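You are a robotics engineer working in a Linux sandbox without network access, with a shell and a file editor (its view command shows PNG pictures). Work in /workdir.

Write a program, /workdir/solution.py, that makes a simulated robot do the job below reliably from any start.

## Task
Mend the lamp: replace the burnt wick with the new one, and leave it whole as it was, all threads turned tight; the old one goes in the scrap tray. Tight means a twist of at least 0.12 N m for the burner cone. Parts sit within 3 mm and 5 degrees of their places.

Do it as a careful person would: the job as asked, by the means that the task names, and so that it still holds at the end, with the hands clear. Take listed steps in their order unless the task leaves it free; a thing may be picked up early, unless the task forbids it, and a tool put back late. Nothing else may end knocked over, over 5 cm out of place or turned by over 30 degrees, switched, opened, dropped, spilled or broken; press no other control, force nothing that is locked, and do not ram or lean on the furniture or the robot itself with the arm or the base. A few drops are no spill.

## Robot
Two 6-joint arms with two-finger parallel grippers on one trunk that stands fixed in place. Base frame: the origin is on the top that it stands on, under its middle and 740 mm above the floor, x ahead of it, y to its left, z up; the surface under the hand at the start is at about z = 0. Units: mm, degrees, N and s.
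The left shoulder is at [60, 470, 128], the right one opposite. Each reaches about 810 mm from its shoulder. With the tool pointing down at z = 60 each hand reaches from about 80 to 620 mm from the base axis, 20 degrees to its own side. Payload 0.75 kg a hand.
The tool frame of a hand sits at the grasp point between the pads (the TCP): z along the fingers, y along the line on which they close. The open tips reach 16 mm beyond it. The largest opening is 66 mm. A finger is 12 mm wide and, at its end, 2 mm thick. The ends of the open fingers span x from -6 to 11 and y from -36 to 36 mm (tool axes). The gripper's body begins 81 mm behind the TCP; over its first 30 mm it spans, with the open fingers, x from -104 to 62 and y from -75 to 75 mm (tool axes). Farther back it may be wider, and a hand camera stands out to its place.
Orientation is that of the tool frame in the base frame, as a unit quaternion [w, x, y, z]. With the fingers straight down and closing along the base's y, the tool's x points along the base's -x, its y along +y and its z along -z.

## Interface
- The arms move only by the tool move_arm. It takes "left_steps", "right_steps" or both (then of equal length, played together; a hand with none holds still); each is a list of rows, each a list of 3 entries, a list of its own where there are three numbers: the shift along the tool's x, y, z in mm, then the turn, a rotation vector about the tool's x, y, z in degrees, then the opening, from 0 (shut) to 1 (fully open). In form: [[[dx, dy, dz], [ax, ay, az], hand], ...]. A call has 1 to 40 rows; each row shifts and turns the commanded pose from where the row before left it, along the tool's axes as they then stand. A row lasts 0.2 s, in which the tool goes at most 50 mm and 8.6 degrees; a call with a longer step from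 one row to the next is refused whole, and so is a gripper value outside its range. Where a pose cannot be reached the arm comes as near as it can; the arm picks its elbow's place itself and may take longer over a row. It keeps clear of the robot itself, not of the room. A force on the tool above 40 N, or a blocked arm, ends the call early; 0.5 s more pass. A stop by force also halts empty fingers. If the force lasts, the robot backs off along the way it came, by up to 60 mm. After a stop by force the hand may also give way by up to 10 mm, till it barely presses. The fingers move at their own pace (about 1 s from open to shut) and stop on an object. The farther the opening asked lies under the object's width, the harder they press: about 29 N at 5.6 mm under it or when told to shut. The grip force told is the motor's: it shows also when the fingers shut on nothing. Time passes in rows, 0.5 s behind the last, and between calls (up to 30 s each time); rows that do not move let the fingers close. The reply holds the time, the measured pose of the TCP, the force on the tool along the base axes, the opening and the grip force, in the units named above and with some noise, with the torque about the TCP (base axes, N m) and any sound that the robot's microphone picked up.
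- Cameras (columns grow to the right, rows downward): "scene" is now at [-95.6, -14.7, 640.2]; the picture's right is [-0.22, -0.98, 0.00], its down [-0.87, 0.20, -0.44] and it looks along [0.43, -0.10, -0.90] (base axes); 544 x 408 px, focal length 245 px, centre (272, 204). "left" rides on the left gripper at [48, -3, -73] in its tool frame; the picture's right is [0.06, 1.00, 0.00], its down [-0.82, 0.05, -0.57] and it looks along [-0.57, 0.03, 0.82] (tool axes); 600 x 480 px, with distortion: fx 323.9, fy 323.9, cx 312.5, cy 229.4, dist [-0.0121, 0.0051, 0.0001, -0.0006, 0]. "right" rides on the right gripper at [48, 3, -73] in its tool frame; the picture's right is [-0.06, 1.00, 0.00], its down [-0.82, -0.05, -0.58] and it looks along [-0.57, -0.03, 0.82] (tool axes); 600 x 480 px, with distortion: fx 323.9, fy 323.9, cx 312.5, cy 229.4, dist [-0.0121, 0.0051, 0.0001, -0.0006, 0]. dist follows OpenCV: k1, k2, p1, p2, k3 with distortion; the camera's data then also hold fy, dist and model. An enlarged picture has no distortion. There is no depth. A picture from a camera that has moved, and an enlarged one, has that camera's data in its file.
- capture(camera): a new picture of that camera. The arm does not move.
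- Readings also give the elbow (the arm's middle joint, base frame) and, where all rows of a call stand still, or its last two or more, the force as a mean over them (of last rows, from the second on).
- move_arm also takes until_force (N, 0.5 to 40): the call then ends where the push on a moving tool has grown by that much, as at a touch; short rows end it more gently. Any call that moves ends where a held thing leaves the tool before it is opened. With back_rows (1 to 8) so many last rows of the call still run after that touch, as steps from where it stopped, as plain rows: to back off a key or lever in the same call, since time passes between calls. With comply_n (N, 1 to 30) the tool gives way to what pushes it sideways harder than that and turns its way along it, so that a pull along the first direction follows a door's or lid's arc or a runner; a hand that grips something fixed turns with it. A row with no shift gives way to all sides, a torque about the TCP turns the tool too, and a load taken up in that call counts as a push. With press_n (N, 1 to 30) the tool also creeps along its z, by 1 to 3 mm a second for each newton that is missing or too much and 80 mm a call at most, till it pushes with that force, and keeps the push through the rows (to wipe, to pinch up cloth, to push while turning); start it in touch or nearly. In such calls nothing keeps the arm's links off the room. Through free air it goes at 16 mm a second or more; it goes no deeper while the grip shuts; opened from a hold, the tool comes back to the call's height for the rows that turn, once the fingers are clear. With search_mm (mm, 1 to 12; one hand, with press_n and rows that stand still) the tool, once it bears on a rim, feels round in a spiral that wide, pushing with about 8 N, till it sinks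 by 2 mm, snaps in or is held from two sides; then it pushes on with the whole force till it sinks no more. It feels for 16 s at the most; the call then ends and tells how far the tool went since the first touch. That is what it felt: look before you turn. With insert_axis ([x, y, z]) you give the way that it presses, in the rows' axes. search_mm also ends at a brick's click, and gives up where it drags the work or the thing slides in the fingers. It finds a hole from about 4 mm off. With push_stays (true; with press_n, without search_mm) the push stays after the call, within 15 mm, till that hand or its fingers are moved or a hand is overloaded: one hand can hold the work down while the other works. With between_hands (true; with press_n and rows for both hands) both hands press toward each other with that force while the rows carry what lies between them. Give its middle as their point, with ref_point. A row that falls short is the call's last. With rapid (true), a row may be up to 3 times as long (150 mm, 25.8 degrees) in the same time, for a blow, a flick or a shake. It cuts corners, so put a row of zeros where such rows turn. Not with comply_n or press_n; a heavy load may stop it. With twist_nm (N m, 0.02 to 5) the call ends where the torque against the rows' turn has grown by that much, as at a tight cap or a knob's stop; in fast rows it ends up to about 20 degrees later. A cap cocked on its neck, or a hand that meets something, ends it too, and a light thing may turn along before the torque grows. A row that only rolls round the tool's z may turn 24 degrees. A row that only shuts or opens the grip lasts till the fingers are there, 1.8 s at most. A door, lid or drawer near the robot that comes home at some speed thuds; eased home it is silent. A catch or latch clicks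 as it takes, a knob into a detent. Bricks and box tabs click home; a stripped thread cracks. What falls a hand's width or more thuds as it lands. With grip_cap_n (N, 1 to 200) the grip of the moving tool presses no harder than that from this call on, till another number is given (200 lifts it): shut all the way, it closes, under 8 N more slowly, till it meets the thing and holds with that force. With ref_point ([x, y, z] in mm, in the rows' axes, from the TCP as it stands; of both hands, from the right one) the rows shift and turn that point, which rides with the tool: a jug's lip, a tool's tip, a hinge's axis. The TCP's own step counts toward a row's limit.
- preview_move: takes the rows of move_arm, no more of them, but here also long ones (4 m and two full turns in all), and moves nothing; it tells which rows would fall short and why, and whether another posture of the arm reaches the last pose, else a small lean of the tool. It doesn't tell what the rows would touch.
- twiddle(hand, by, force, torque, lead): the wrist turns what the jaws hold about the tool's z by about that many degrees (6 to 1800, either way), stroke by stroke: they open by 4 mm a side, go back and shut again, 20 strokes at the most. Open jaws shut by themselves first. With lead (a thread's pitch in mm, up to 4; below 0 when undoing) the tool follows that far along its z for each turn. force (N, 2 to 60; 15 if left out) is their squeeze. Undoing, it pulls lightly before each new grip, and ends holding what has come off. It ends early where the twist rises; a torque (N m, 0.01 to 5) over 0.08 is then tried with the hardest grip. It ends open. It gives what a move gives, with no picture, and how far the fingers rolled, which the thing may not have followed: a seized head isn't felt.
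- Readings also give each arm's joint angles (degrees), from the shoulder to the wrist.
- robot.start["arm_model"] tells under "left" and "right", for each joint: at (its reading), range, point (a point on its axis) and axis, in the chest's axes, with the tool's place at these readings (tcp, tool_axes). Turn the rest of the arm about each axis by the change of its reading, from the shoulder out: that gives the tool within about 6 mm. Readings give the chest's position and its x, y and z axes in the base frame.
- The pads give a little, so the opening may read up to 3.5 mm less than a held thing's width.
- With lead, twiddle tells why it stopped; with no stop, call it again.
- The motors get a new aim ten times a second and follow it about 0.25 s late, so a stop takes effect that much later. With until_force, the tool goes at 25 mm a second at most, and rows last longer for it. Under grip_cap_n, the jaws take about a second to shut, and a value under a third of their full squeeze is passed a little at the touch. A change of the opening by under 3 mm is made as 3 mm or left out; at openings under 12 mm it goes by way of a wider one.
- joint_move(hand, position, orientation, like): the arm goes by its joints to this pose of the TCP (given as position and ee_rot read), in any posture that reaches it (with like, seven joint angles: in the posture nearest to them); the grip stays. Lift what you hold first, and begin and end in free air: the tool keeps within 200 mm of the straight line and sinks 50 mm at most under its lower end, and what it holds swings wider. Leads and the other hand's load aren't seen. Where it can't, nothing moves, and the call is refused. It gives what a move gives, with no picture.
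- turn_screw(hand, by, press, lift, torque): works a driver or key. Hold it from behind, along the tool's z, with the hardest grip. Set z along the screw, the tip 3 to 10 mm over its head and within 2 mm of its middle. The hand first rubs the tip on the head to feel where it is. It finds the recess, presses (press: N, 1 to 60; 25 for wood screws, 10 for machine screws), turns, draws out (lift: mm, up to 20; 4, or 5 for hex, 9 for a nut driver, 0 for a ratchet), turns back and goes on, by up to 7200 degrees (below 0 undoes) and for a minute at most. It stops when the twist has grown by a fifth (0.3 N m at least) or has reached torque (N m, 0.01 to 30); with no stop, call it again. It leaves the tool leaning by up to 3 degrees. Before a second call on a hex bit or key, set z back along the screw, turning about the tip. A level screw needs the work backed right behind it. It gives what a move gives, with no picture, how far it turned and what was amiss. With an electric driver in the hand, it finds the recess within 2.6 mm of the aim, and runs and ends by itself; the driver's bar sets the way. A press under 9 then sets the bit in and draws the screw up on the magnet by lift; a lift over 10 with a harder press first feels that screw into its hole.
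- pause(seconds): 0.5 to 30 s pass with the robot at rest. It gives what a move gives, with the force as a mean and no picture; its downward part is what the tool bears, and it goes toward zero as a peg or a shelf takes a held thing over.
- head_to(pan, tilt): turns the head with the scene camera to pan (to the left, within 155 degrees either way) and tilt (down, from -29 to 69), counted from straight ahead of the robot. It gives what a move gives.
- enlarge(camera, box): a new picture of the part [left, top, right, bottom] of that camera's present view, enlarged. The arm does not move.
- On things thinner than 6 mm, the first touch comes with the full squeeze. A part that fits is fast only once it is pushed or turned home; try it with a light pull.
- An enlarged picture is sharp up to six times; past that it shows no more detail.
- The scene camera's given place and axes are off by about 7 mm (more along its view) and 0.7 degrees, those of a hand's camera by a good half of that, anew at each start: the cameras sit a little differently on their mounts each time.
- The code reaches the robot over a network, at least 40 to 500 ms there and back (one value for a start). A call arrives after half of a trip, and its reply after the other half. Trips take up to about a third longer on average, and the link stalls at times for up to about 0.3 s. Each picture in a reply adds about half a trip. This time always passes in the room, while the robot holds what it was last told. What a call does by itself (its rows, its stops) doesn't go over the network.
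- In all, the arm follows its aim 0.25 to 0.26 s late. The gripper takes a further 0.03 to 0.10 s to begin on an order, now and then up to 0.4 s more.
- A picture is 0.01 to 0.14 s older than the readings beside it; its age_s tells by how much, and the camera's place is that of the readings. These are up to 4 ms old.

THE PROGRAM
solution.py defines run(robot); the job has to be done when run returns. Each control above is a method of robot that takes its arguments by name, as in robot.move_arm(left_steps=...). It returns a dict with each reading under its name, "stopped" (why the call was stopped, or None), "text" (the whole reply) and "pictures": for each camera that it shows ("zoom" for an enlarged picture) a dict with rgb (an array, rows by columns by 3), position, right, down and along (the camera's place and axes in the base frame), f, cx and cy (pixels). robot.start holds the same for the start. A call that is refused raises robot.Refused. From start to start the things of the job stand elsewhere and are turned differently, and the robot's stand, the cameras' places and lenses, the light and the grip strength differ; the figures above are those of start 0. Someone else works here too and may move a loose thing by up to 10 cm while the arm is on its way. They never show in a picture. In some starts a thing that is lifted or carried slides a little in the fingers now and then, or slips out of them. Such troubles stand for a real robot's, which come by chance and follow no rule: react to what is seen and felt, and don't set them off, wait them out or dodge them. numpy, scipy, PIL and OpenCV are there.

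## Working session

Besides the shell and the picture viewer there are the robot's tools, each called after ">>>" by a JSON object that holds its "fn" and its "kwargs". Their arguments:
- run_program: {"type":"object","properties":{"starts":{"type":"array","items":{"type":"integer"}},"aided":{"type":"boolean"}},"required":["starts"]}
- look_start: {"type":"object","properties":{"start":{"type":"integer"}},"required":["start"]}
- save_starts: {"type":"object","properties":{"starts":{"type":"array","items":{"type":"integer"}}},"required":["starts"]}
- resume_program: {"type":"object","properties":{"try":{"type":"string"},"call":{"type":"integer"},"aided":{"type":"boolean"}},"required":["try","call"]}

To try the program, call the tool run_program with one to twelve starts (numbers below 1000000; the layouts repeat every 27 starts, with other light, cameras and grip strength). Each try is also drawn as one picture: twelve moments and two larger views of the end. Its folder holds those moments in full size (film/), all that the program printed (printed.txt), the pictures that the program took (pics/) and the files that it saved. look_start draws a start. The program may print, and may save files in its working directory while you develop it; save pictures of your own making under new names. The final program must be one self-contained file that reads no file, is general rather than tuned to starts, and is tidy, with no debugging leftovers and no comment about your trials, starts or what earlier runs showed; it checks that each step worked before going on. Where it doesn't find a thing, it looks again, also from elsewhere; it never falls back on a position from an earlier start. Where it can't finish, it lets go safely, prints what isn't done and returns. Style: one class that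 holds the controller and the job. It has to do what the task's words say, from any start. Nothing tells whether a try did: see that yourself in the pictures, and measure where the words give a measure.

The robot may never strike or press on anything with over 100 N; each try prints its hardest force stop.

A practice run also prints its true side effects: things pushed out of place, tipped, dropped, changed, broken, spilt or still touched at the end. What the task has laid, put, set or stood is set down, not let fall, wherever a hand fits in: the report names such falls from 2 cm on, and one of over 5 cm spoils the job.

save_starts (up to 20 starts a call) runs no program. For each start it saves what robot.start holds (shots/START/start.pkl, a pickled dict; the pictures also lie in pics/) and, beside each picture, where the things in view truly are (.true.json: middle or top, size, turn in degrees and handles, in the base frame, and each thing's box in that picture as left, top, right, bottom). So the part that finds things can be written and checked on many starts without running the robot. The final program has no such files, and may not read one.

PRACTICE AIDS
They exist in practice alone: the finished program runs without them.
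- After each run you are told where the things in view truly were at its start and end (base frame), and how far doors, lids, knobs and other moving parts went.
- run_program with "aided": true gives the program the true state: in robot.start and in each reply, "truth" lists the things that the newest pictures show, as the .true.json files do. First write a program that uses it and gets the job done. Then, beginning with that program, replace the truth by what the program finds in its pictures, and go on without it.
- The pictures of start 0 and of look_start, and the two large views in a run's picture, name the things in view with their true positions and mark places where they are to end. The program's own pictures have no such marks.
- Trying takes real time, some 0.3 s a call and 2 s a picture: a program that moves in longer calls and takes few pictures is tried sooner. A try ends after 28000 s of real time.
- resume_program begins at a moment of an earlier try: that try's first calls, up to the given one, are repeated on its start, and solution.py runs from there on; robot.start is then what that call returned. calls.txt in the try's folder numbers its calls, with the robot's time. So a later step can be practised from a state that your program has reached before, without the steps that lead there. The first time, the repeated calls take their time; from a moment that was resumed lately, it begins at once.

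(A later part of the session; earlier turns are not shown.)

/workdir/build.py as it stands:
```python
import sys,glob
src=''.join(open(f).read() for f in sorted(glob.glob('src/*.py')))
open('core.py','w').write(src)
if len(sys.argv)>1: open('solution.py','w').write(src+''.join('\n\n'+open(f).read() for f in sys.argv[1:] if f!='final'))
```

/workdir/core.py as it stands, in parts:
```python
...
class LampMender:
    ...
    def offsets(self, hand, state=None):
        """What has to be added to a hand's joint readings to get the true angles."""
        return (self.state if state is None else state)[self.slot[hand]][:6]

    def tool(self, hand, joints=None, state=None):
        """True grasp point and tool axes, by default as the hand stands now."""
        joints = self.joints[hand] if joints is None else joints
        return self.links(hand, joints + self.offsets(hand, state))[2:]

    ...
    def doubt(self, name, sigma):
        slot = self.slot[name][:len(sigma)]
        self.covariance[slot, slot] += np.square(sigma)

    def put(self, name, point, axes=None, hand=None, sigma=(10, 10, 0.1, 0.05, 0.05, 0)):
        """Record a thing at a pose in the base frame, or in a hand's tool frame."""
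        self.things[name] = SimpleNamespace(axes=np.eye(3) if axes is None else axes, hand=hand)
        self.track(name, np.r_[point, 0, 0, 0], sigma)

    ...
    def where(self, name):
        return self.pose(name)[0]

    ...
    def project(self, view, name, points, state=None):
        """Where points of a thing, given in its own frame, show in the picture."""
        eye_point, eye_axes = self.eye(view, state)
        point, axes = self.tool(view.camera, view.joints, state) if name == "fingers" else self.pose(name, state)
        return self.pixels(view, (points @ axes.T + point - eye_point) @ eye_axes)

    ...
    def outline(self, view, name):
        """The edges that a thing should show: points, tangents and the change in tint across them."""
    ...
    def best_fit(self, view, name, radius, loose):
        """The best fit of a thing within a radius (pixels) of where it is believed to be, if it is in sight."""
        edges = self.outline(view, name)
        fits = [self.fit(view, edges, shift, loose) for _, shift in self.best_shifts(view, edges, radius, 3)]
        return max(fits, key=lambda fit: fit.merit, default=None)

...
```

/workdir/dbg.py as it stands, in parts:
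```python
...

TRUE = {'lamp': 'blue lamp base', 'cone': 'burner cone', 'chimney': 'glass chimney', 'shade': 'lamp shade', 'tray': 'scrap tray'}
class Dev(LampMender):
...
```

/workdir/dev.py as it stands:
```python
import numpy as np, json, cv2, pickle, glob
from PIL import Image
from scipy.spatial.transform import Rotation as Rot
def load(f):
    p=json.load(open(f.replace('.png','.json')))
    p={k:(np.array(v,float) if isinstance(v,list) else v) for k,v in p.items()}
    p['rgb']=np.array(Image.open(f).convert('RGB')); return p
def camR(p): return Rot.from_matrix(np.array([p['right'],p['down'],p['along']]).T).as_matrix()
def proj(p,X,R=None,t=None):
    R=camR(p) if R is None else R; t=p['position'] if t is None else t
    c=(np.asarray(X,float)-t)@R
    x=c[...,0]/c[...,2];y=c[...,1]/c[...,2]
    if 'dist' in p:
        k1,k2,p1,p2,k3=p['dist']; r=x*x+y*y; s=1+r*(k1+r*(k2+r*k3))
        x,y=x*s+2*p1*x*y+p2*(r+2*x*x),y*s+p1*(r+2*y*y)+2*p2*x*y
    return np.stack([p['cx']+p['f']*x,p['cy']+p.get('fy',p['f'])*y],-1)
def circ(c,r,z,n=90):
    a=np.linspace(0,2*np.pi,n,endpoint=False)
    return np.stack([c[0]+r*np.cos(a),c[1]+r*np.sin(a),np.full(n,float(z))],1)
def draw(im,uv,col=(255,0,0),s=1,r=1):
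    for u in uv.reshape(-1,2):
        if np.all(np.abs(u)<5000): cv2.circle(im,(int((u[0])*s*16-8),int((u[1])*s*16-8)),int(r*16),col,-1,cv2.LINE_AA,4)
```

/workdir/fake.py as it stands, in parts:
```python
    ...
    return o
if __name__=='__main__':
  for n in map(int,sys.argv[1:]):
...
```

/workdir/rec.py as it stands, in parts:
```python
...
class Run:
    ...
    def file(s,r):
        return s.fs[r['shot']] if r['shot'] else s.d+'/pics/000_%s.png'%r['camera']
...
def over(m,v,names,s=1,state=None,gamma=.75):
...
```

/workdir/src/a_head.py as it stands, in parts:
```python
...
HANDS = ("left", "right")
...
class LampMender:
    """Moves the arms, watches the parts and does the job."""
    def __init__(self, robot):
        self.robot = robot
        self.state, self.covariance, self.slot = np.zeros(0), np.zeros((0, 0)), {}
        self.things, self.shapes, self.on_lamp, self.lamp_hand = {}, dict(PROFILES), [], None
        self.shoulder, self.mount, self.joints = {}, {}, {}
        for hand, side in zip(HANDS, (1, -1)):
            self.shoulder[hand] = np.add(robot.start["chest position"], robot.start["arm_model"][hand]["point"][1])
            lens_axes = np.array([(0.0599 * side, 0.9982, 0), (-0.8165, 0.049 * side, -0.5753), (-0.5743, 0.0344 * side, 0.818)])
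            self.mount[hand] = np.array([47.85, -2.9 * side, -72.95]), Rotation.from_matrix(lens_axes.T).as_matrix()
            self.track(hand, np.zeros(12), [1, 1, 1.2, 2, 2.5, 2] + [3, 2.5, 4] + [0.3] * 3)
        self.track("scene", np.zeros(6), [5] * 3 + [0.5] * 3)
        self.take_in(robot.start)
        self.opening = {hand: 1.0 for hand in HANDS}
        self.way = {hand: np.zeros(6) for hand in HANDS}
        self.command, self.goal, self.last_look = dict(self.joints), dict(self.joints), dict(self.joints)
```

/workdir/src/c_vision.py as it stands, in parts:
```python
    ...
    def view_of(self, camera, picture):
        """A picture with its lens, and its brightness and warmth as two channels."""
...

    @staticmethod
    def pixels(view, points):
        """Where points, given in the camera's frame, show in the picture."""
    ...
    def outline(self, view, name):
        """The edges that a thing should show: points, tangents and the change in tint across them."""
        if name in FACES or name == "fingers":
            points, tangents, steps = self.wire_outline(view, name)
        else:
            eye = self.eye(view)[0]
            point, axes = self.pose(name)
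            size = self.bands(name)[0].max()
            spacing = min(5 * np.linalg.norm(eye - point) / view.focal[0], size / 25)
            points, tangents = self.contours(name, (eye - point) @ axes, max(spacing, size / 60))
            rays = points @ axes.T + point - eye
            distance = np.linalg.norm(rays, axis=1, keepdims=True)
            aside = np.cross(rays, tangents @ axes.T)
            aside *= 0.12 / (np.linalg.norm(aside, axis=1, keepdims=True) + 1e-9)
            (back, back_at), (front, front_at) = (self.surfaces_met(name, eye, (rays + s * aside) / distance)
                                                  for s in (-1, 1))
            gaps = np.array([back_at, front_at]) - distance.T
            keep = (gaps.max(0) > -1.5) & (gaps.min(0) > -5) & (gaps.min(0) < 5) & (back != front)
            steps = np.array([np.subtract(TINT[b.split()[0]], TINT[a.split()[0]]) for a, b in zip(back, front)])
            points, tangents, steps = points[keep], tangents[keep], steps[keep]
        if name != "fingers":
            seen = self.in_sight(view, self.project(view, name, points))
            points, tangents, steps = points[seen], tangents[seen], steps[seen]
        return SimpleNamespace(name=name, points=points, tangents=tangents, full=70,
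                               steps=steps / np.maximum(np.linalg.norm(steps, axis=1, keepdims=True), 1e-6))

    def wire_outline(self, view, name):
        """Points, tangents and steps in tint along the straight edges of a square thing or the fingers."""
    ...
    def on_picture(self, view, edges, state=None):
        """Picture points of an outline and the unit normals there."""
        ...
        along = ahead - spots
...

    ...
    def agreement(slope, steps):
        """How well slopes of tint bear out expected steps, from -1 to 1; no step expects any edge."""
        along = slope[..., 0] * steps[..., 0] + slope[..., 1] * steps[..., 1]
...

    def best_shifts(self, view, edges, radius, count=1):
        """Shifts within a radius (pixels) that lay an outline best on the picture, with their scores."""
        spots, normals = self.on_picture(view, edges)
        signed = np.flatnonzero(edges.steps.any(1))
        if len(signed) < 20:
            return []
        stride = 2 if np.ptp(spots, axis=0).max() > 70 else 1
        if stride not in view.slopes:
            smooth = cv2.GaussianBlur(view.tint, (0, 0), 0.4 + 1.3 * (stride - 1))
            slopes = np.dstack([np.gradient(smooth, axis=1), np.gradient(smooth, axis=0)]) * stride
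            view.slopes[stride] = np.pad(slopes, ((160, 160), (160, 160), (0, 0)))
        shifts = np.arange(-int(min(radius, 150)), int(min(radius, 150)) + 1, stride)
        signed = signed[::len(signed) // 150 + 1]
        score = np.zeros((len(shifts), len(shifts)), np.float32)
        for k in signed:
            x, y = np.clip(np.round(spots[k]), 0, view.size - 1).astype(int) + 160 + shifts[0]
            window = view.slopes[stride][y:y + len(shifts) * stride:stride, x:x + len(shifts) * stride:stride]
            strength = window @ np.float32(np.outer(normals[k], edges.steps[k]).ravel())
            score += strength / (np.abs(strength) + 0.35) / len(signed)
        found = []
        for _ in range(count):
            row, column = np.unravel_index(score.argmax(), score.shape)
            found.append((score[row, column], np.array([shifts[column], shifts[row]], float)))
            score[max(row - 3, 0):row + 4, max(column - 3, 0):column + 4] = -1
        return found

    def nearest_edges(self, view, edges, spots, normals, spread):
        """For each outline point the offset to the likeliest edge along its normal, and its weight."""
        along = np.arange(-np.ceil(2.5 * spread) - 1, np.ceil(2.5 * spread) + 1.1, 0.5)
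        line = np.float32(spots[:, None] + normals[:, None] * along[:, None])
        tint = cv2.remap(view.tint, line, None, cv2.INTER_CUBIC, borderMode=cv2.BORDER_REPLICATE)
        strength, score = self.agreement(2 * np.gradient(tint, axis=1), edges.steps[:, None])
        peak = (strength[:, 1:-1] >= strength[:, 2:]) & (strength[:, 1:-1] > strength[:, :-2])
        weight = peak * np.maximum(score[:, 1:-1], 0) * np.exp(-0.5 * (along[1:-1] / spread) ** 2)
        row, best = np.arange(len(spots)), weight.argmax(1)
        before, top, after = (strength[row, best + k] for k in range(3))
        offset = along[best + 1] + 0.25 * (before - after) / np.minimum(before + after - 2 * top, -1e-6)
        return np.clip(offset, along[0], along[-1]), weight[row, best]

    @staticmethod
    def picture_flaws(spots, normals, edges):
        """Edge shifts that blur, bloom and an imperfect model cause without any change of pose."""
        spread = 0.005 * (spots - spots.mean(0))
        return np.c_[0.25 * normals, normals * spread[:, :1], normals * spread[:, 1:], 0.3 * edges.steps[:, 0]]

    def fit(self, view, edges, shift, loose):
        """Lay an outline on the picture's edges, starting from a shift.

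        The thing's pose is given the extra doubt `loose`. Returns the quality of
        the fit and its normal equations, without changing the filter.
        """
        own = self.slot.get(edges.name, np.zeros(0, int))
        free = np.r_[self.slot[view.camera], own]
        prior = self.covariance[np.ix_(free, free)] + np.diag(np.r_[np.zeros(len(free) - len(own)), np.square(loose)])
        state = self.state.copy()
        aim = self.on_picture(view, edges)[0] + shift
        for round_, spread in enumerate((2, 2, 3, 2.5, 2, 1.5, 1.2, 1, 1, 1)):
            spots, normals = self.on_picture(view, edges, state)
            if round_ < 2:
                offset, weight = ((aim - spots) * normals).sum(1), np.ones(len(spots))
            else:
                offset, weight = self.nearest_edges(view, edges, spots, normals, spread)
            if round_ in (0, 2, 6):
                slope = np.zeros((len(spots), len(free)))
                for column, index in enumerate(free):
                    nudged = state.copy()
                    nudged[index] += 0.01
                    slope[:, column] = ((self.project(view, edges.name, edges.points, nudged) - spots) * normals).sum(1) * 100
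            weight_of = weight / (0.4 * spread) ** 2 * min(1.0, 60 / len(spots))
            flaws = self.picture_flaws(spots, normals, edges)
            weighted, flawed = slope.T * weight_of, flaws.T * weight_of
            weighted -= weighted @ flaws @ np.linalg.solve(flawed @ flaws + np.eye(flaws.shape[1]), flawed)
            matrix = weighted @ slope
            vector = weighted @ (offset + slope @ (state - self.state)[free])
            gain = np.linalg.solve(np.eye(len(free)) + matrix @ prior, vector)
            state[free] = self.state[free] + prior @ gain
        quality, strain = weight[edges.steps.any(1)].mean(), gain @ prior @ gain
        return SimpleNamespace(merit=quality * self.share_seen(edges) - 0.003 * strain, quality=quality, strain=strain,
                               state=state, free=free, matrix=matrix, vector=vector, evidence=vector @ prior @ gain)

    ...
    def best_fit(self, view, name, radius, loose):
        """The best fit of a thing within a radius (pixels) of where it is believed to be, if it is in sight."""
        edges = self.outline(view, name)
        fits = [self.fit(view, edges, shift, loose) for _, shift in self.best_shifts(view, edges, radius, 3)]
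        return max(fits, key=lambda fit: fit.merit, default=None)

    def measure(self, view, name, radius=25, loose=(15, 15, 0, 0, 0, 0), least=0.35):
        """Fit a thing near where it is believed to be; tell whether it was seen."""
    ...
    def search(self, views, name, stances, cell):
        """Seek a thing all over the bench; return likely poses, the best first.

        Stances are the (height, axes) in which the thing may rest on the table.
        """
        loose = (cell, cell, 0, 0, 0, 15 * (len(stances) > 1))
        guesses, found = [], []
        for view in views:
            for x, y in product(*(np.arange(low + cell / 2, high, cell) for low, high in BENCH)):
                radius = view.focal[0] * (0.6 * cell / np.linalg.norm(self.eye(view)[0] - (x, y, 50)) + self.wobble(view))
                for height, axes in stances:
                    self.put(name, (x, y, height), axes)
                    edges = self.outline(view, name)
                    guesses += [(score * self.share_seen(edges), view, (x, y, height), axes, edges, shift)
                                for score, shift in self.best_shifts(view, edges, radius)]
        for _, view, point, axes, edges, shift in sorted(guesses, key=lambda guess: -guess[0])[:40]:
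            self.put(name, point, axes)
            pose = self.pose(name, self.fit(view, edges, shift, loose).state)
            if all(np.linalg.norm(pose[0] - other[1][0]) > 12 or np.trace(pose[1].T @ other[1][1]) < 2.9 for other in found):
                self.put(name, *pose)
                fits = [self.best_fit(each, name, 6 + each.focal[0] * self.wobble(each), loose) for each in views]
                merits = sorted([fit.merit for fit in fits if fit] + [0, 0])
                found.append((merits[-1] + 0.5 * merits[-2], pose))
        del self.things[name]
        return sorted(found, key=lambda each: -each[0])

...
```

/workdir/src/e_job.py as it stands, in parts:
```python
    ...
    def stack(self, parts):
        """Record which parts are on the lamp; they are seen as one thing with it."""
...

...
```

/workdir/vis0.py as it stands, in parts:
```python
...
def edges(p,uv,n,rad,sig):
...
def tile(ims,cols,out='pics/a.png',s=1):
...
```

View /workdir/pics/a.png

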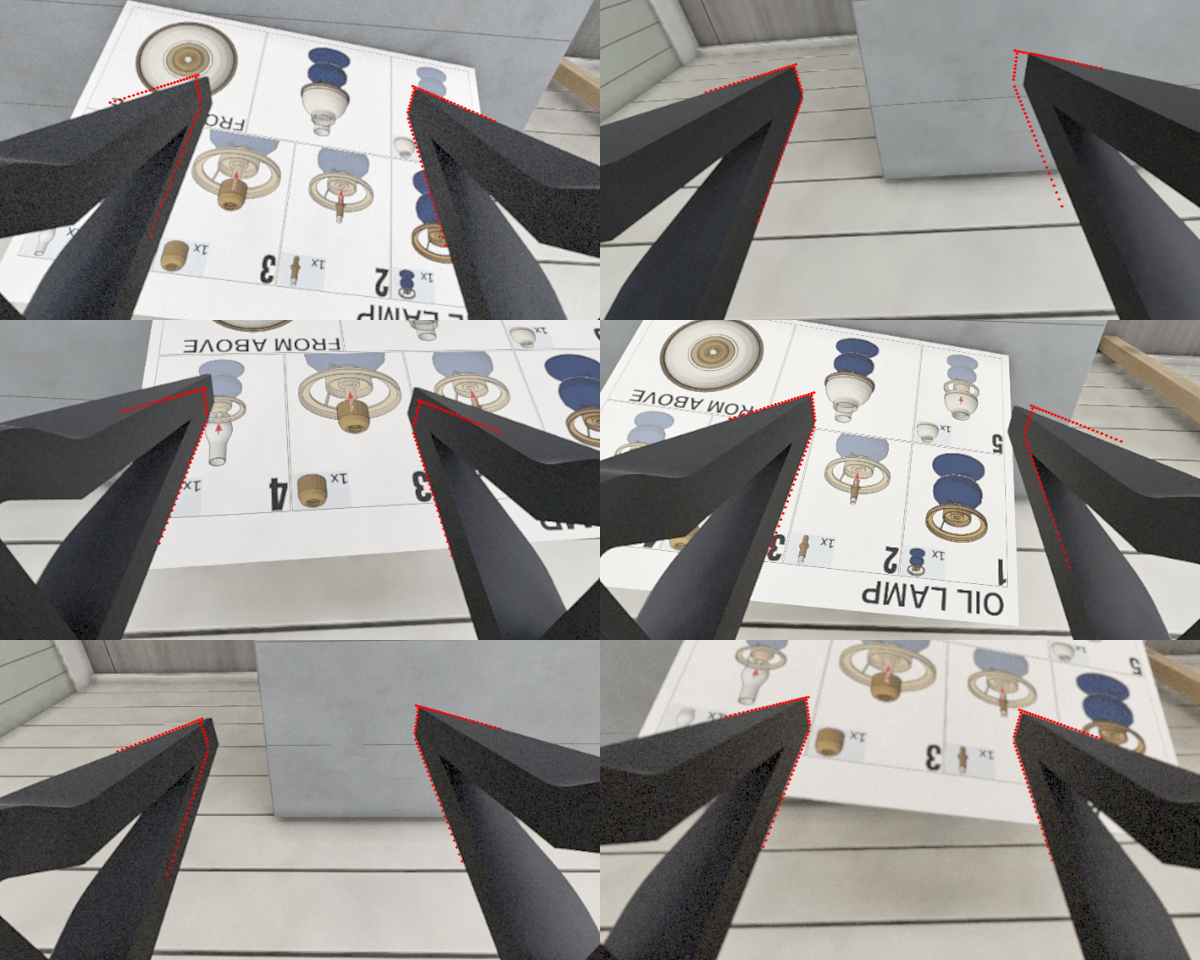

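```bash
cd /workdir && python3 - <<'E'
import re
s=open('src/c_vision.py').read()
a=s.index('    def best_shifts'); b=s.index('    def nearest_edges')
s=s[:a]+'''    def matches(self, view, edges, radius, zoom=0.0, count=1):
        """Shift an outline within a radius (pixels) and enlarge it by up to a share; return the best scores and places."""
        spots, normals = self.on_picture(view, edges)
        signed = np.flatnonzero(edges.steps.any(1))
        if len(signed) < 20:
            return []
        size = np.ptp(spots, axis=0).max()
        stride = 2 if size > 70 else 1
        if stride not in view.slopes:
            smooth = cv2.GaussianBlur(view.tint, (0, 0), 0.4 + 1.3 * (stride - 1))
            slopes = np.dstack([np.gradient(smooth, axis=1), np.gradient(smooth, axis=0)]) * stride
            view.slopes[stride] = np.pad(slopes, ((160, 160), (160, 160), (0, 0)))
        shifts = np.arange(-int(min(radius, 150)), int(min(radius, 150)) + 1, stride)
        growths = np.arange(-int(zoom * size / 5), int(zoom * size / 5) + 1) * 5 / size
        zoomed = spots + np.multiply.outer(growths, spots - spots.mean(0))
        signed = signed[::len(signed) // 150 + 1]
        score = np.zeros((len(zoomed), len(shifts), len(shifts)), np.float32)
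        for layer, k in product(range(len(zoomed)), signed):
            x, y = np.clip(np.round(zoomed[layer, k]), 0, view.size - 1).astype(int) + 160 + shifts[0]
            window = view.slopes[stride][y:y + len(shifts) * stride:stride, x:x + len(shifts) * stride:stride]
            strength = window @ np.float32(np.outer(normals[k], edges.steps[k]).ravel())
            score[layer] += strength / (np.abs(strength) + 0.35) / len(signed)
        found = []
        for _ in range(count):
            layer, row, column = np.unravel_index(score.argmax(), score.shape)
            found.append((score[layer, row, column], zoomed[layer] + (shifts[column], shifts[row])))
            score[max(layer - 1, 0):layer + 2, max(row - 3, 0):row + 4, max(column - 3, 0):column + 4] = -1
        return found

'''+s[b:]
s=s.replace('''    def fit(self, view, edges, shift, loose):
        """Lay an outline on the picture's edges, starting from a shift.
''','''    def fit(self, view, edges, aim, loose):
        """Lay an outline on the picture's edges, starting from the picture points `aim`.
''').replace('''        aim = self.on_picture(view, edges)[0] + shift
''','')
s=s.replace('''        fits = [self.fit(view, edges, shift, loose) for _, shift in self.best_shifts(view, edges, radius, 3)]''','''        zoom = 0.14 if name == "fingers" else 0.04
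        fits = [self.fit(view, edges, aim, loose) for _, aim in self.matches(view, edges, radius, zoom, 3)]''')
s=s.replace('''axes, edges, shift)
                                for score, shift in self.best_shifts(view, edges, radius)]
        for _, view, point, axes, edges, shift in''','''axes, edges, aim)
                                for score, aim in self.matches(view, edges, radius)]
        for _, view, point, axes, edges, aim in''').replace('self.fit(view, edges, shift, loose).state','self.fit(view, edges, aim, loose).state')
open('src/c_vision.py','w').write(s)
E
python3 build.py; cat > /tmp/v2.py <<'E'
import sys; sys.path.insert(0,'/workdir')
from rec import *
out=[]
for k in range(40):
    class R: start=pickle.load(open('shots/%d/start.pkl'%k,'rb'))
    m=LampMender(R); row=[]
    for h in HANDS:
        v=m.view_of(h,R.start['pictures'][h]); ok=m.measure(v,'fingers',40); f=m.last_fit
        e=m.state[m.slot[h]][6:]; out.append(e)
        row.append('m%.2f q%.2f s%2.0f %s'%(f.merit,f.quality,f.strain,e.round(1)))
    print(k,*row)
out=np.array(out); print(out.mean(0),out.std(0)); print(np.cov(out[:,:3].T)); print(np.sqrt(np.diag(m.covariance))[m.slot[h]])
E
python3 /tmp/v2.py
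```

```text
0 m0.68 q0.69 s 4 [-5.   2.2  0.7 -0.  -0.1 -0. ] m0.78 q0.79 s 4 [ 1.3 -2.   2.6 -0.3  0.4  0.2]
1 m0.75 q0.75 s 1 [ 0.5  1.1 -1.6 -0.   0.1  0.1] m0.72 q0.73 s 2 [-2.2 -2.9  1.3  0.1 -0.   0.2]
2 m0.77 q0.80 s 9 [ 6.6  0.6 -3.7  0.4  0.4  0. ] m0.81 q0.82 s 2 [-3.  -0.1  4.  -0.1 -0.2 -0.1]
3 m0.75 q0.76 s 2 [-2.6  0.6 -3.5  0.1 -0.2  0.1] m0.60 q0.62 s 5 [ 2.2  0.2 -6.4 -0.3  0.1  0.3]
4 m0.62 q0.63 s 5 [-2.  -2.2 -3.   0.5  0.   0.1] m0.76 q0.77 s 4 [ 3.   0.9 -4.6 -0.3  0.1  0.1]
5 m0.73 q0.75 s 6 [ 2.3  0.3 -8.9  0.3 -0.  -0.1] m0.78 q0.79 s 3 [-2.2 -0.5 -1.  -0.4 -0.1 -0. ]
6 m0.77 q0.81 s13 [ 6.3 -0.3 -5.9  0.   0.7  0.1] m0.80 q0.81 s 3 [-1.4  1.1 -0.9 -0.4 -0.1 -0.1]
7 m0.65 q0.66 s 3 [-1.9 -0.  -1.8  0.2 -0.5 -0. ] m0.78 q0.78 s 1 [-1.4 -0.2 -1.1 -0.3  0.1  0. ]
8 m0.81 q0.82 s 3 [ 1.3 -0.8  1.5  0.3  0.2  0.2] m0.72 q0.75 s 9 [-3.8  1.8  7.5 -0.5 -0.   0.1]
9 m0.69 q0.70 s 2 [ 1.2  0.1 -2.8  0.3  0.  -0.1] m0.81 q0.81 s 0 [ 0.7 -0.5 -0.8 -0.1  0.   0.1]
10 m0.80 q0.81 s 4 [ 0.6 -1.2  1.1  0.5  0.1  0. ] m0.81 q0.82 s 2 [-1.6 -0.8 -0.9 -0.3 -0.1  0.1]
11 m0.79 q0.79 s 1 [-0.1  0.4 -3.5  0.1 -0.  -0. ] m0.77 q0.78 s 3 [-1.  -1.4 -2.5 -0.1 -0.5  0.1]
12 m0.70 q0.72 s 7 [-2.2  3.2  6.5 -0.3 -0.3 -0.2] m0.83 q0.83 s 1 [ 0.9 -0.7  1.3  0.1  0.3 -0.1]
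13 m0.78 q0.79 s 1 [-0.7  1.  -3.7 -0.  -0.  -0.2] m0.77 q0.81 s10 [ 4.2 -0.8  0.3 -0.4  0.8  0.1]
14 m0.79 q0.82 s10 [-2.4  5.9 -0.8 -0.5 -0.  -0.2] m0.81 q0.82 s 5 [ 4.1 -0.7 -5.3  0.   0.3 -0.1]
15 m0.78 q0.79 s 1 [ 0.6  2.1  0.4  0.1  0.  -0.1] m0.74 q0.76 s 6 [ 3.2  1.5  2.1 -0.6  0.2 -0.2]
16 m0.77 q0.78 s 3 [ 0.9  2.3 -4.2  0.2  0.  -0.2] m0.73 q0.76 s10 [ 2.8 -4.4 -6.8  0.1  0.5  0.2]
17 m0.81 q0.81 s 1 [ 1.   1.1  0.1  0.1  0.2 -0.2] m0.79 q0.81 s 7 [ 3.  -1.3  0.2 -0.3  0.6  0.1]
18 m0.80 q0.81 s 4 [ 0.4 -1.9 -2.2  0.5  0.1  0.1] m0.71 q0.72 s 3 [-0.4 -2.6  3.6 -0.   0.2  0.2]
19 m0.74 q0.76 s 9 [-0.9 -2.   4.7  0.8  0.1 -0. ] m0.84 q0.84 s 1 [ 1.4  0.1 -0.1 -0.2 -0.   0. ]
20 m0.74 q0.75 s 4 [ 2.   0.1  2.   0.3  0.3 -0.2] m0.74 q0.77 s12 [-2.7 -5.8 -2.4  0.5 -0.5  0.2]
21 m0.77 q0.79 s 5 [ 0.6 -2.7  0.   0.6  0.2  0. ] m0.82 q0.83 s 4 [ 1.2  1.5  3.3 -0.4  0.3 -0.1]
22 m0.72 q0.73 s 3 [ 2.9  1.2 -4.3  0.  -0.2 -0.1] m0.80 q0.83 s 8 [ 0.6  2.  -1.5 -0.7  0.4  0. ]
23 m0.78 q0.80 s 6 [-3.8  2.5  7.   0.1 -0.2  0. ] m0.76 q0.76 s 3 [-2.5  0.7 -1.4 -0.3 -0.2  0.1]
24 m0.72 q0.78 s19 [ 4.8 -5.2 -7.1  0.9  0.1  0. ] m0.77 q0.80 s 9 [-4.3 -0.2  7.1 -0.1 -0.6 -0.1]
25 m0.77 q0.77 s 3 [-0.8 -0.7 -0.4  0.4  0.3 -0.1] m0.82 q0.83 s 4 [-2.2  1.1  2.7 -0.5 -0.2  0. ]
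26 m0.74 q0.75 s 2 [ 2.2  2.3 -4.   0.   0.   0. ] m0.80 q0.81 s 4 [ 0.6  1.8  0.9 -0.5  0.2  0. ]
27 m0.77 q0.79 s 5 [-2.6  1.2  3.8  0.4 -0.4 -0.1] m0.80 q0.81 s 3 [ 1.7  1.1  3.4 -0.2  0.2 -0.3]
28 m0.74 q0.75 s 5 [-1.7  1.3  7.7 -0.   0.1 -0.1] m0.79 q0.81 s 6 [ 0.5 -3.3  4.9  0.3  0.4  0. ]
29 m0.72 q0.72 s 3 [-3.   1.2 -2.  -0.  -0.3 -0. ] m0.83 q0.83 s 2 [ 0.8 -1.8 -1.7 -0.1  0.3  0.1]
30 m0.81 q0.83 s 8 [ 2.9 -1.3 -5.7  0.6  0.1 -0.1] m0.81 q0.82 s 4 [-2.9 -0.5  4.5 -0.3 -0.2 -0.1]
31 m0.72 q0.72 s 1 [ 0.7  1.3  2.4  0.2  0.  -0. ] m0.81 q0.84 s 8 [-4.5 -1.3  4.1 -0.3 -0.5  0. ]
32 m0.73 q0.76 s10 [-4.1  3.6  9.2 -0.2 -0.2 -0. ] m0.78 q0.81 s 9 [-3.9  1.   6.  -0.6 -0.2 -0. ]
33 m0.80 q0.80 s 3 [ 2.3  1.9 -0.2  0.1  0.3 -0.2] m0.80 q0.80 s 3 [ 3.1 -1.4 -0.9 -0.2  0.3  0.1]
34 m0.67 q0.70 s10 [-3.4  4.2  5.8 -0.3 -0.4 -0.2] m0.82 q0.83 s 5 [-1.3 -3.   4.3  0.3  0.3 -0. ]
35 m0.81 q0.82 s 5 [-2.6  0.9  6.4  0.1 -0.3  0.2] m0.84 q0.84 s 1 [ 2.5  0.1 -0.8 -0.2 -0.  -0.1]
36 m0.71 q0.73 s 4 [-1.4  1.7 -4.8 -0.1 -0.4  0. ] m0.81 q0.83 s 6 [-0.5 -3.8 -2.5  0.5  0.2  0.1]
37 m0.82 q0.83 s 3 [-1.7  1.9  4.4  0.3 -0.2  0.1] m0.81 q0.82 s 5 [-3.  -1.1  5.2 -0.2 -0.3 -0.1]
38 m0.79 q0.80 s 4 [ 1.9  0.3 -4.2  0.4  0.2 -0.1] m0.76 q0.78 s 5 [ 2.9  2.3 -4.5 -0.4  0.2  0.1]
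39 m0.66 q0.67 s 1 [-1.4 -0.3 -1.5 -0.1  0.2  0.1] m0.80 q0.81 s 2 [-3.   0.2  1.2 -0.3 -0.  -0.1]
[-0.11  0.06  0.1  -0.01  0.03 -0.01] [2.58 2.01 3.97 0.34 0.28 0.12]
[[ 6.72 -0.97 -6.1 ]
 [-0.97  4.11  1.73]
 [-6.1   1.73 15.98]]
[1.   1.   1.2  2.   2.5  2.   0.24 0.36 0.45 0.17 0.14 0.21]
```

```bash
cd /workdir && sed -i 's/\[3, 2.5, 4\] + \[0.3\] \* 3/[3, 2.5, 4.5] + [0.35] * 3/' src/a_head.py && python3 build.py && cat > replay.py <<'E'
"""Replay the lamp measurements of a logged run with the present code."""
import sys
from rec import *
def replay(n,probe=None,quiet=False):
    r=Run(n)
    class R: start=r.start
    m=LampMender(R); last={}; shot=-1; out=[]
    first=[rr for rr in r.recs if 'lamp' in rr['self']['things'] and rr['what']=='measure'][0]
    for k,rr in enumerate(r.recs):
        if rr['camera']=='scene': continue
        h=rr['camera']; m.joints=dict(rr['self']['joints']); m.reading=rr['self']['reading']
        if rr['what']=='snap':
            moved=np.abs(m.joints[h]-last.get(h,m.joints[h])).max(); last[h]=m.joints[h]
            if rr['shot']>5: m.doubt(h,np.full(6,min(0.03+0.006*moved,0.2)))
            p=dev.load(r.file(rr)); v=m.view_of(h,p); v.rgb=p['rgb']; out.append(v); v.shot=rr['shot']; continue
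        v=[x for x in out if x.shot==rr['shot'] and x.camera==h][0]
        name,a,kw=rr['args']
        if name=='fingers': m.measure(v,name,40); continue
        if name!='lamp': continue
        if 'lamp' not in m.things:
            m.put('lamp',first['self']['state'][first['self']['slot']['lamp']][:3],sigma=(25,25,.1,.05,.05,5))
        if rr['self']['on_lamp']!=m.on_lamp: m.stack(rr['self']['on_lamp']); m.doubt('lamp',(1,1))
        extra=probe(m,v,rr) if probe and rr['shot']>5 else ''
        ok=m.measure(v,name,*a,**kw); f=m.last_fit
        t=rr['truth'].get('blue lamp base',{}).get('centre')
        if rr['shot']>5 and not quiet: print(n[4:],rr['shot'],'tool',m.tool(h,v.joints)[0].round(1),'m%.2f s%2.0f'%(f.merit,f.strain),m.where('lamp')[:2].round(1),t[:2],extra)
    return m
def zprobe(m,v,rr):
    f=m.best_fit(v,'lamp',40,(15,15,8,0,0,0))
    return 'free: q%.2f z%.1f'%(f.quality,f.state[m.slot['lamp']][2])
if __name__=='__main__':
    for n in sys.argv[1:]: replay(n,zprobe)
E
python3 replay.py 016_start2 016_start5 016_start6 016_start14
```

```text
start2 7 tool [104.5 131.8 261.4] m0.56 s 7 [102.1 137.3] [104.0, 139.0] free: q0.57 z1.6
start2 8 tool [106.  134.1 265.8] m0.59 s 0 [102.7 137.5] [104.0, 139.0] free: q0.58 z0.5
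start2 9 tool [104.1 134.8 202.3] m0.42 s 1 [102.6 137.5] [104.0, 139.0] free: q0.42 z-0.2
start2 12 tool [105.5 137.1 273. ] m0.56 s 2 [102.6 137.6] [104.0, 139.0] free: q0.58 z-1.8
start2 13 tool [104.  134.2 264.9] m0.53 s 1 [102.4 137.7] [104.0, 139.0] free: q0.55 z-0.6
start2 14 tool [105.2 135.8 223. ] m0.47 s 1 [102.3 137.8] [104.0, 139.0] free: q0.48 z-0.3
start2 17 tool [105.6 137.7 181.5] m0.49 s 0 [102.1 137.8] [104.0, 139.0] free: q0.49 z-0.1
start2 18 tool [ 97.7 139.2 177.9] m0.54 s 1 [101.3 138.7] [104.0, 139.0] free: q0.56 z-0.8
start2 19 tool [ 98.1 140.4 135.6] m0.48 s 1 [101.1 138.7] [104.0, 139.0] free: q0.48 z0.6
start5 7 tool [ 85.8 195.3 258.7] m0.54 s10 [ 83.9 195.8] [76.0, 189.0] free: q0.12 z-1.3
start5 8 tool [ 83.3 194.6 261.3] m0.56 s 0 [ 83.5 195.8] [76.0, 189.0] free: q0.58 z-0.5
start5 9 tool [ 84.8 196.6 198.1] m0.40 s 1 [ 83.7 195.9] [76.0, 189.0] free: q0.41 z-1.4
start5 12 tool [ 81.2 198.9 265.4] m0.53 s 3 [ 83.7 195.6] [76.0, 189.0] free: q0.57 z-2.9
start5 13 tool [ 85.1 194.4 263. ] m0.52 s 1 [ 83.6 195.7] [76.0, 189.0] free: q0.55 z-0.9
start5 14 tool [ 83.9 195.2 220.3] m0.51 s 1 [ 83.5 195.8] [76.0, 189.0] free: q0.48 z-2.9
start5 17 tool [ 85.1 199.6 175.8] m0.57 s 1 [ 83.2 195.8] [76.0, 189.0] free: q0.57 z0.0
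start5 18 tool [ 82.6 194.3 176.5] m0.55 s 0 [ 82.7 196.2] [76.0, 189.0] free: q0.55 z-0.5
start5 19 tool [ 83.4 195.5 133.8] m0.41 s 1 [ 82.7 195.7] [76.0, 189.0] free: q0.46 z1.2
start6 7 tool [262.2 -50.6 260.5] m0.45 s 6 [258.7 -48.9] [258.0, -47.0] free: q0.47 z-1.1
start6 8 tool [258.1 -51.6 270.9] m0.53 s 0 [258.7 -48.9] [258.0, -47.0] free: q0.55 z-0.5
start6 9 tool [258.1 -51.1 205.8] m0.34 s 0 [258.7 -48.9] [258.0, -47.0] free: q0.41 z-1.0
start6 12 tool [258.8 -49.9 274.6] m0.53 s 4 [259.  -49.7] [258.0, -47.0] free: q0.53 z-2.7
start6 13 tool [258.6 -49.2 270.4] m0.54 s 0 [259.  -49.7] [258.0, -47.0] free: q0.53 z0.1
start6 14 tool [257.8 -51.2 229.5] m0.45 s 1 [259.1 -49.7] [258.0, -47.0] free: q0.44 z0.6
start6 17 tool [259.1 -46.2 187.1] m0.56 s 3 [259.8 -49.5] [258.0, -47.0] free: q0.57 z0.9
start6 18 tool [260.3 -49.  186.5] m0.58 s 0 [260.  -49.6] [258.0, -47.0] free: q0.58 z-0.2
start6 19 tool [259.3 -49.5 140.6] m0.41 s 2 [260.2 -49.3] [258.0, -47.0] free: q0.45 z1.8
start6 22 tool [259.  -51.  142.9] m0.36 s 2 [260.3 -49.3] [259.0, -47.0] free: q0.41 z1.1
start6 24 tool [257.5 -47.1 149.5] m0.46 s 2 [264.  -53.1] [262.0, -51.0] free: q0.46 z0.1
start6 28 tool [264.6 -50.9 192.1] m0.55 s 0 [263.6 -53.1] [260.0, -52.0] free: q0.54 z-4.5
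start6 29 tool [265.  -52.7 185.1] m0.53 s 1 [263.8 -53.6] [260.0, -52.0] free: q0.55 z0.6
start6 30 tool [267.3 -53.4 144.5] m0.36 s 3 [263.5 -53.7] [260.0, -52.0] free: q0.38 z0.2
start14 7 tool [ 89.7 153.9 262. ] m0.56 s 4 [ 86.8 158.1] [83.0, 153.0] free: q0.58 z-0.1
start14 8 tool [ 85.2 155.3 270.3] m0.56 s 0 [ 86.6 158. ] [83.0, 153.0] free: q0.57 z-0.0
start14 9 tool [ 86.6 155.2 206. ] m0.34 s 2 [ 86.6 158. ] [83.0, 153.0] free: q0.44 z-1.2
start14 12 tool [ 84.3 159.6 275.3] m0.49 s 2 [ 86.7 157.3] [83.0, 153.0] free: q0.52 z-3.4
start14 13 tool [ 86.  155.7 271.6] m0.50 s 1 [ 86.4 157.3] [83.0, 153.0] free: q0.51 z-1.1
start14 14 tool [ 86.7 155.  228.3] m0.48 s 2 [ 86.3 157.3] [83.0, 153.0] free: q0.48 z1.1
start14 17 tool [ 91.2 157.8 184.1] m0.56 s 6 [ 87.2 156.8] [83.0, 153.0] free: q0.59 z1.3
start14 18 tool [ 87.8 156.5 184.3] m0.57 s 0 [ 87.4 156.7] [83.0, 153.0] free: q0.57 z0.0
start14 19 tool [ 87.8 156.1 140.6] m0.40 s 3 [ 87.5 156.3] [83.0, 153.0] free: q0.46 z1.6
start14 22 tool [ 87.4 155.5 142.6] m0.43 s 2 [ 88.2 160.8] [84.0, 157.0] free: q0.35 z0.4
start14 24 tool [ 89.1 161.7 146.5] m0.46 s 0 [ 88.4 161.7] [84.0, 158.0] free: q0.45 z0.4
start14 28 tool [ 86.7 162.6 190.9] m0.52 s 2 [ 89.  161.8] [84.0, 159.0] free: q0.55 z-2.6
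start14 29 tool [ 88.1 159.8 184.7] m0.54 s 3 [ 88.6 162.2] [84.0, 159.0] free: q0.55 z-0.4
start14 30 tool [ 87.3 159.3 144. ] m0.33 s 4 [ 88.6 162.2] [84.0, 159.0] free: q0.35 z0.2
```

```bash
cd /workdir && cat > /tmp/v1.py <<'E'
import sys; sys.path.insert(0,'/workdir')
from replay import *
ims=[]
def probe(m,v,rr):
    if rr['shot'] in (13,18,29):
        f=m.best_fit(v,'lamp',40,(15,15,8,0,0,0)); keep=m.state; m.state=f.state
        e=m.outline(v,'lamp'); uv=m.project(v,'lamp',e.points); c=(uv.min(0)+uv.max(0))/2; s=int(900/np.ptp(uv,axis=0).max()+.5)
        im=over(m,v,['lamp'],s=s); x,y=(c*s).astype(int); im=np.pad(im,((500,500),(500,500),(0,0)))
        ims.append(im[y+20:y+980,x+20:x+980]); m.state=keep
    return ''
replay('016_start14',probe,True); replay('016_start2',probe,True)
tile([ims[0],ims[1],ims[2],ims[3]],2)
E
python3 /tmp/v1.py
```

```text
(no output)
```

View /workdir/pics/a.png

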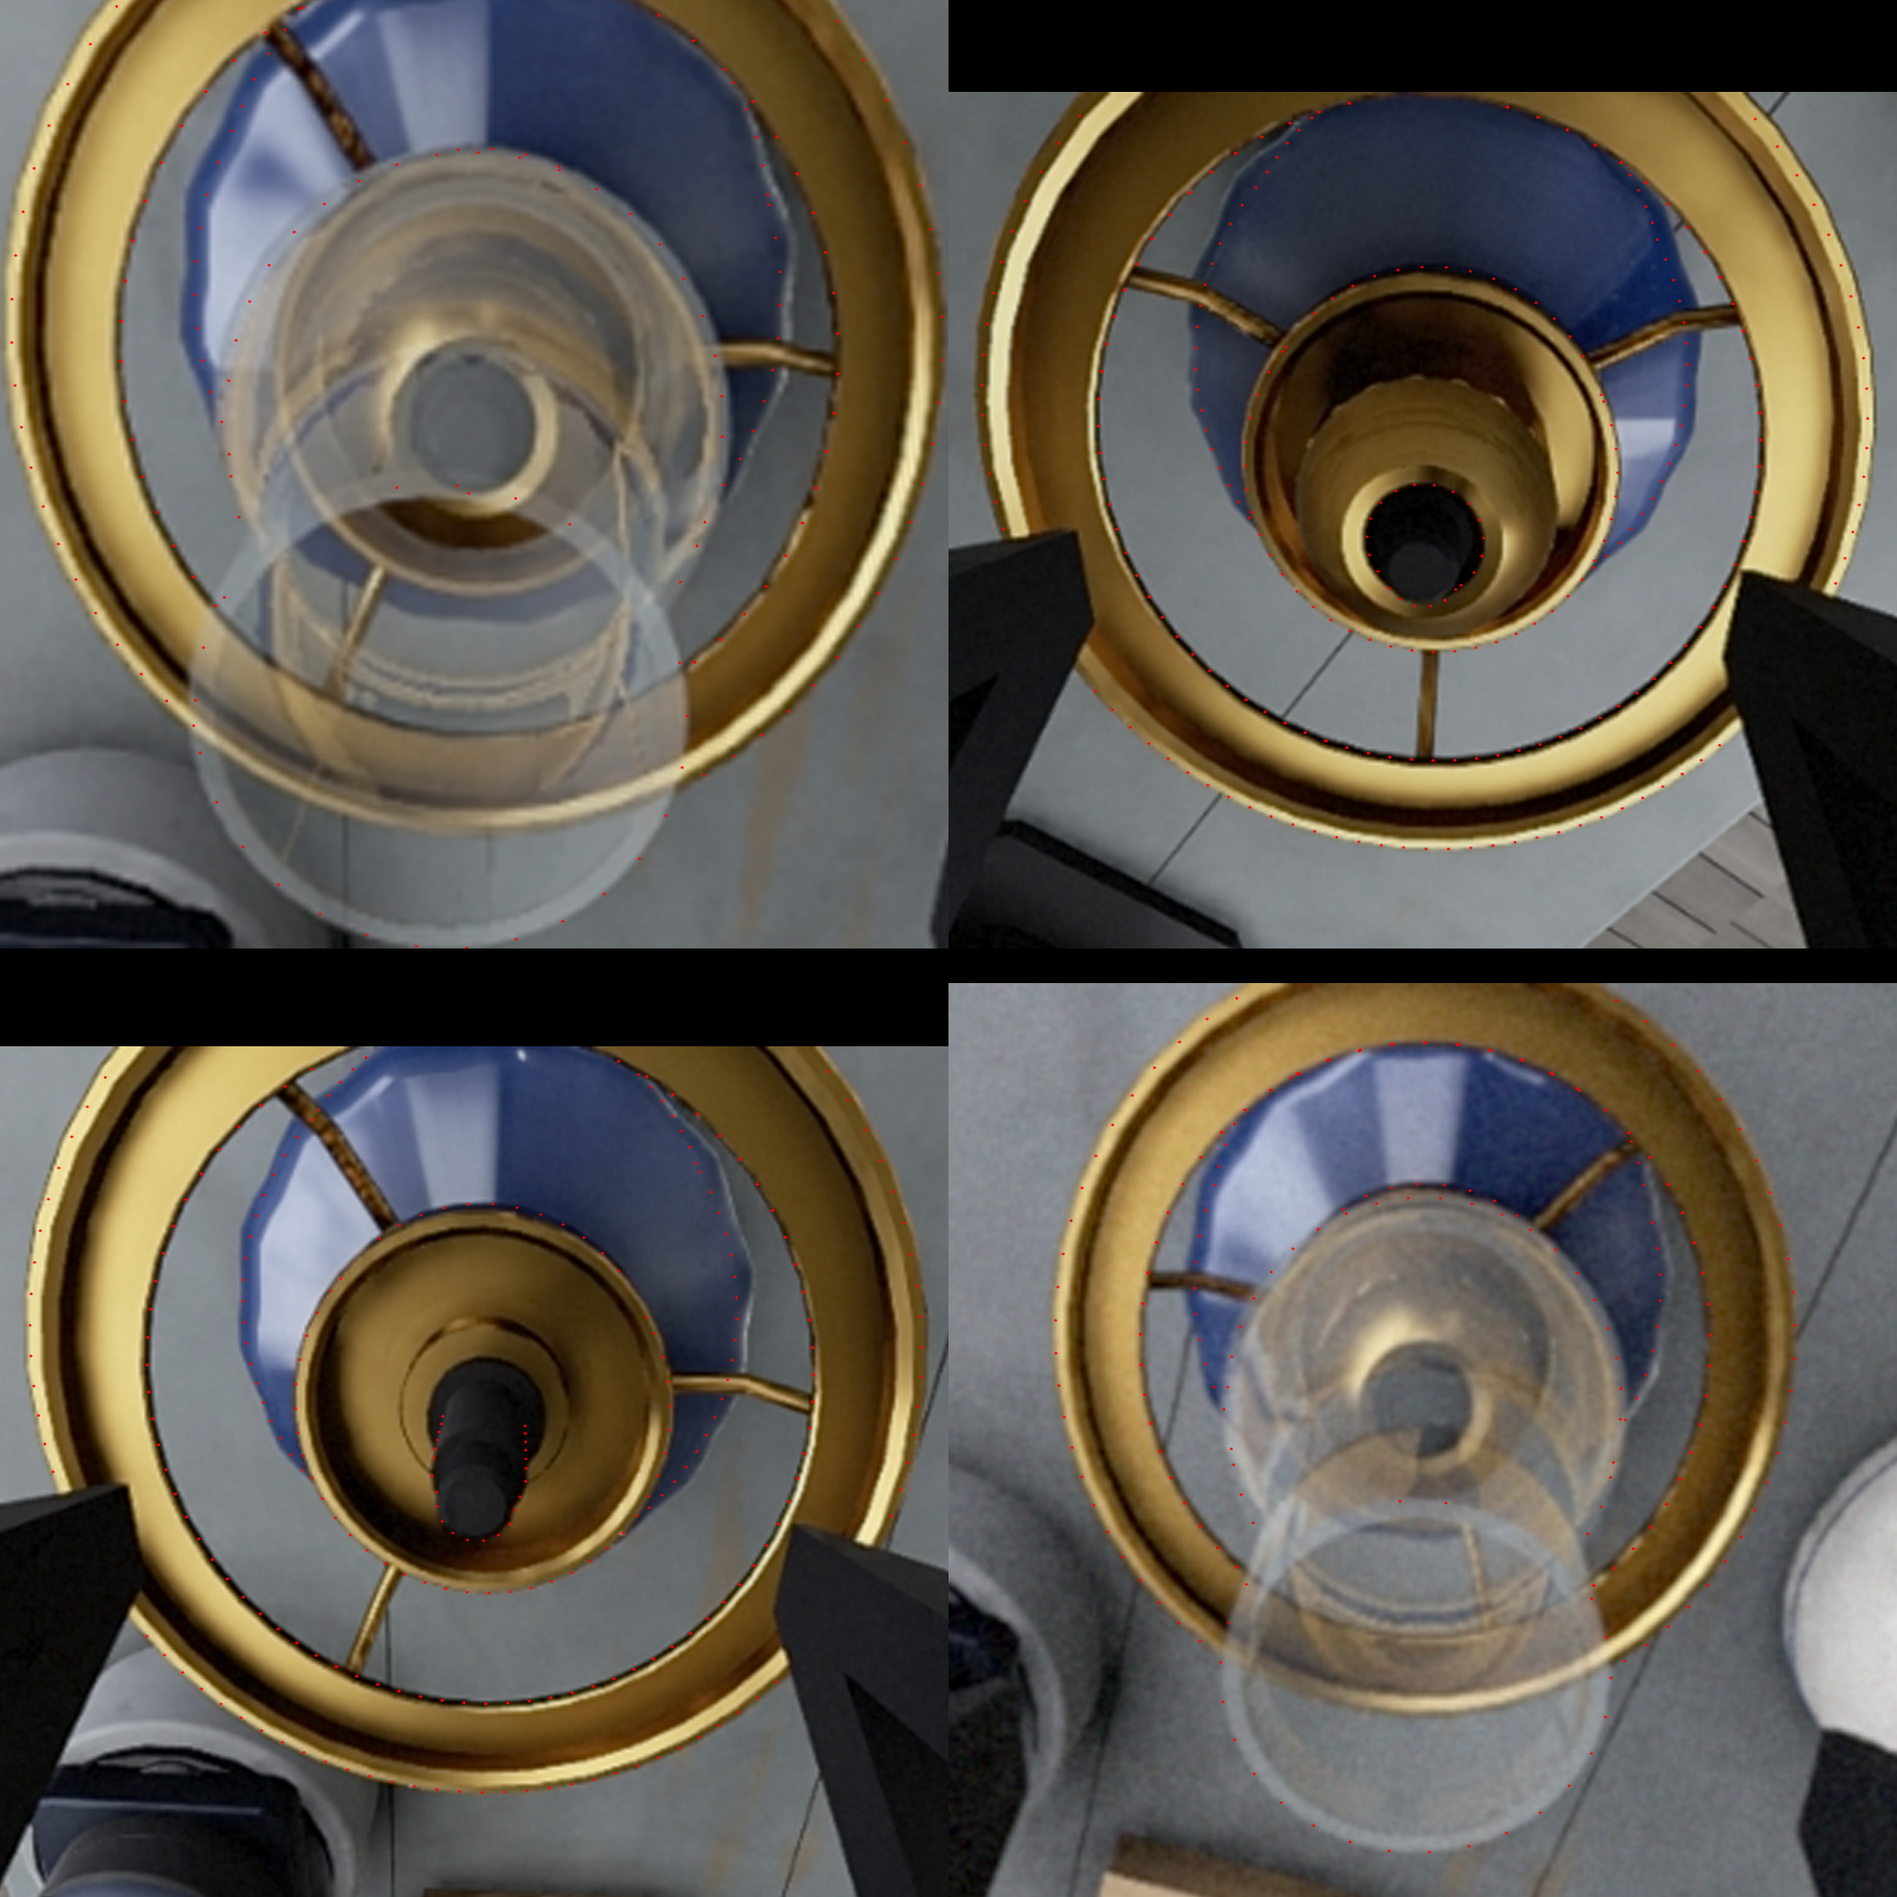

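```bash
cd /workdir && cp -r src src_016 && python3 - <<'E'
s=open('src/c_vision.py').read()
s=s.replace('''            points, tangents, steps = self.wire_outline(view, name)
        else:''','''            points, tangents, steps = self.wire_outline(view, name)
            outside = np.zeros(len(points))
        else:''')
s=s.replace('''            points, tangents, steps = points[keep], tangents[keep], steps[keep]
''','''            outside = 1.0 * (front == "plain") - (back == "plain")
            points, tangents, steps, outside = points[keep], tangents[keep], steps[keep], outside[keep]
''')
s=s.replace('''            points, tangents, steps = points[seen], tangents[seen], steps[seen]
        return SimpleNamespace(name=name, points=points, tangents=tangents, full=70,''','''            points, tangents, steps, outside = points[seen], tangents[seen], steps[seen], outside[seen]
        return SimpleNamespace(name=name, points=points, tangents=tangents, outside=outside, full=70,''')
a=s.index('    def nearest_edges'); b=s.index('    @staticmethod\n    def picture_flaws')
s=s[:a]+'''    def nearest_edges(self, view, edges, spots, normals, spread):
        """For each outline point the offset to the likeliest edge along its normal, its weight and its sharpness.

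        Shiny things are full of edges, so one with calm ground beyond it is preferred.
        """
        along = np.arange(-np.ceil(2.5 * spread) - 1, np.ceil(2.5 * spread) + 1.1, 0.5)

        def tint_at(offsets):
            line = np.float32(spots[:, None] + normals[:, None] * offsets[..., None])
            return cv2.remap(view.tint, line, None, cv2.INTER_CUBIC, borderMode=cv2.BORDER_REPLICATE)

        strength, score = self.agreement(2 * np.gradient(tint_at(along), axis=1), edges.steps[:, None])
        peak = (strength[:, 1:-1] >= strength[:, 2:]) & (strength[:, 1:-1] > strength[:, :-2])
        sharpness = peak * np.maximum(score[:, 1:-1], 0) * np.exp(-0.5 * (along[1:-1] / spread) ** 2)
        beyond = [tint_at(along[1:-1] + gap * edges.outside[:, None]) for gap in (2, 4, 6, 9)]
        weight = sharpness / (1 + np.square(np.ptp(beyond, axis=0) / 1.5).sum(-1))
        row, best = np.arange(len(spots)), weight.argmax(1)
        before, top, after = (strength[row, best + k] for k in range(3))
        offset = along[best + 1] + 0.25 * (before - after) / np.minimum(before + after - 2 * top, -1e-6)
        return np.clip(offset, along[0], along[-1]), weight[row, best], sharpness[row, best]

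'''+s[b:]
s=s.replace("offset, weight = self.nearest_edges(","offset, weight, sharpness = self.nearest_edges(").replace("quality, strain = weight[edges","quality, strain = sharpness[edges")
open('src/c_vision.py','w').write(s)
E
python3 build.py; cat > /tmp/v1.py <<'E'
import sys; sys.path.insert(0,'/workdir')
from replay import *
ims=[]
def probe(m,v,rr):
    if rr['shot'] in (18,19):
        f=m.best_fit(v,'lamp',40,(15,15,8,0,0,0)); keep=m.state; m.state=f.state
        e=m.outline(v,'lamp'); uv,nr=m.on_picture(v,e); o,w,sh=m.nearest_edges(v,e,uv,nr,2.5)
        s=3 if rr['shot']==18 else 2
        im=over(m,v,['lamp'],s=s)
        for p,ww in zip(uv+nr*o[:,None]+.5,w): cv2.circle(im,tuple((p*s).astype(int).tolist()),1+int(ww>.15)+int(ww>.4),(0,255,0),-1 if ww>.05 else 1)
        c=(uv.min(0)+uv.max(0))/2;x,y=(c*s).astype(int); im=np.pad(im,((500,500),(500,500),(0,0)))
        ims.append(im[y+100:y+900,x+20:x+980]); m.state=keep
    return ''
replay('016_start14',probe,True); replay('016_start2',probe,True)
tile(ims,2)
E
python3 /tmp/v1.py
```

```text
(no output)
```

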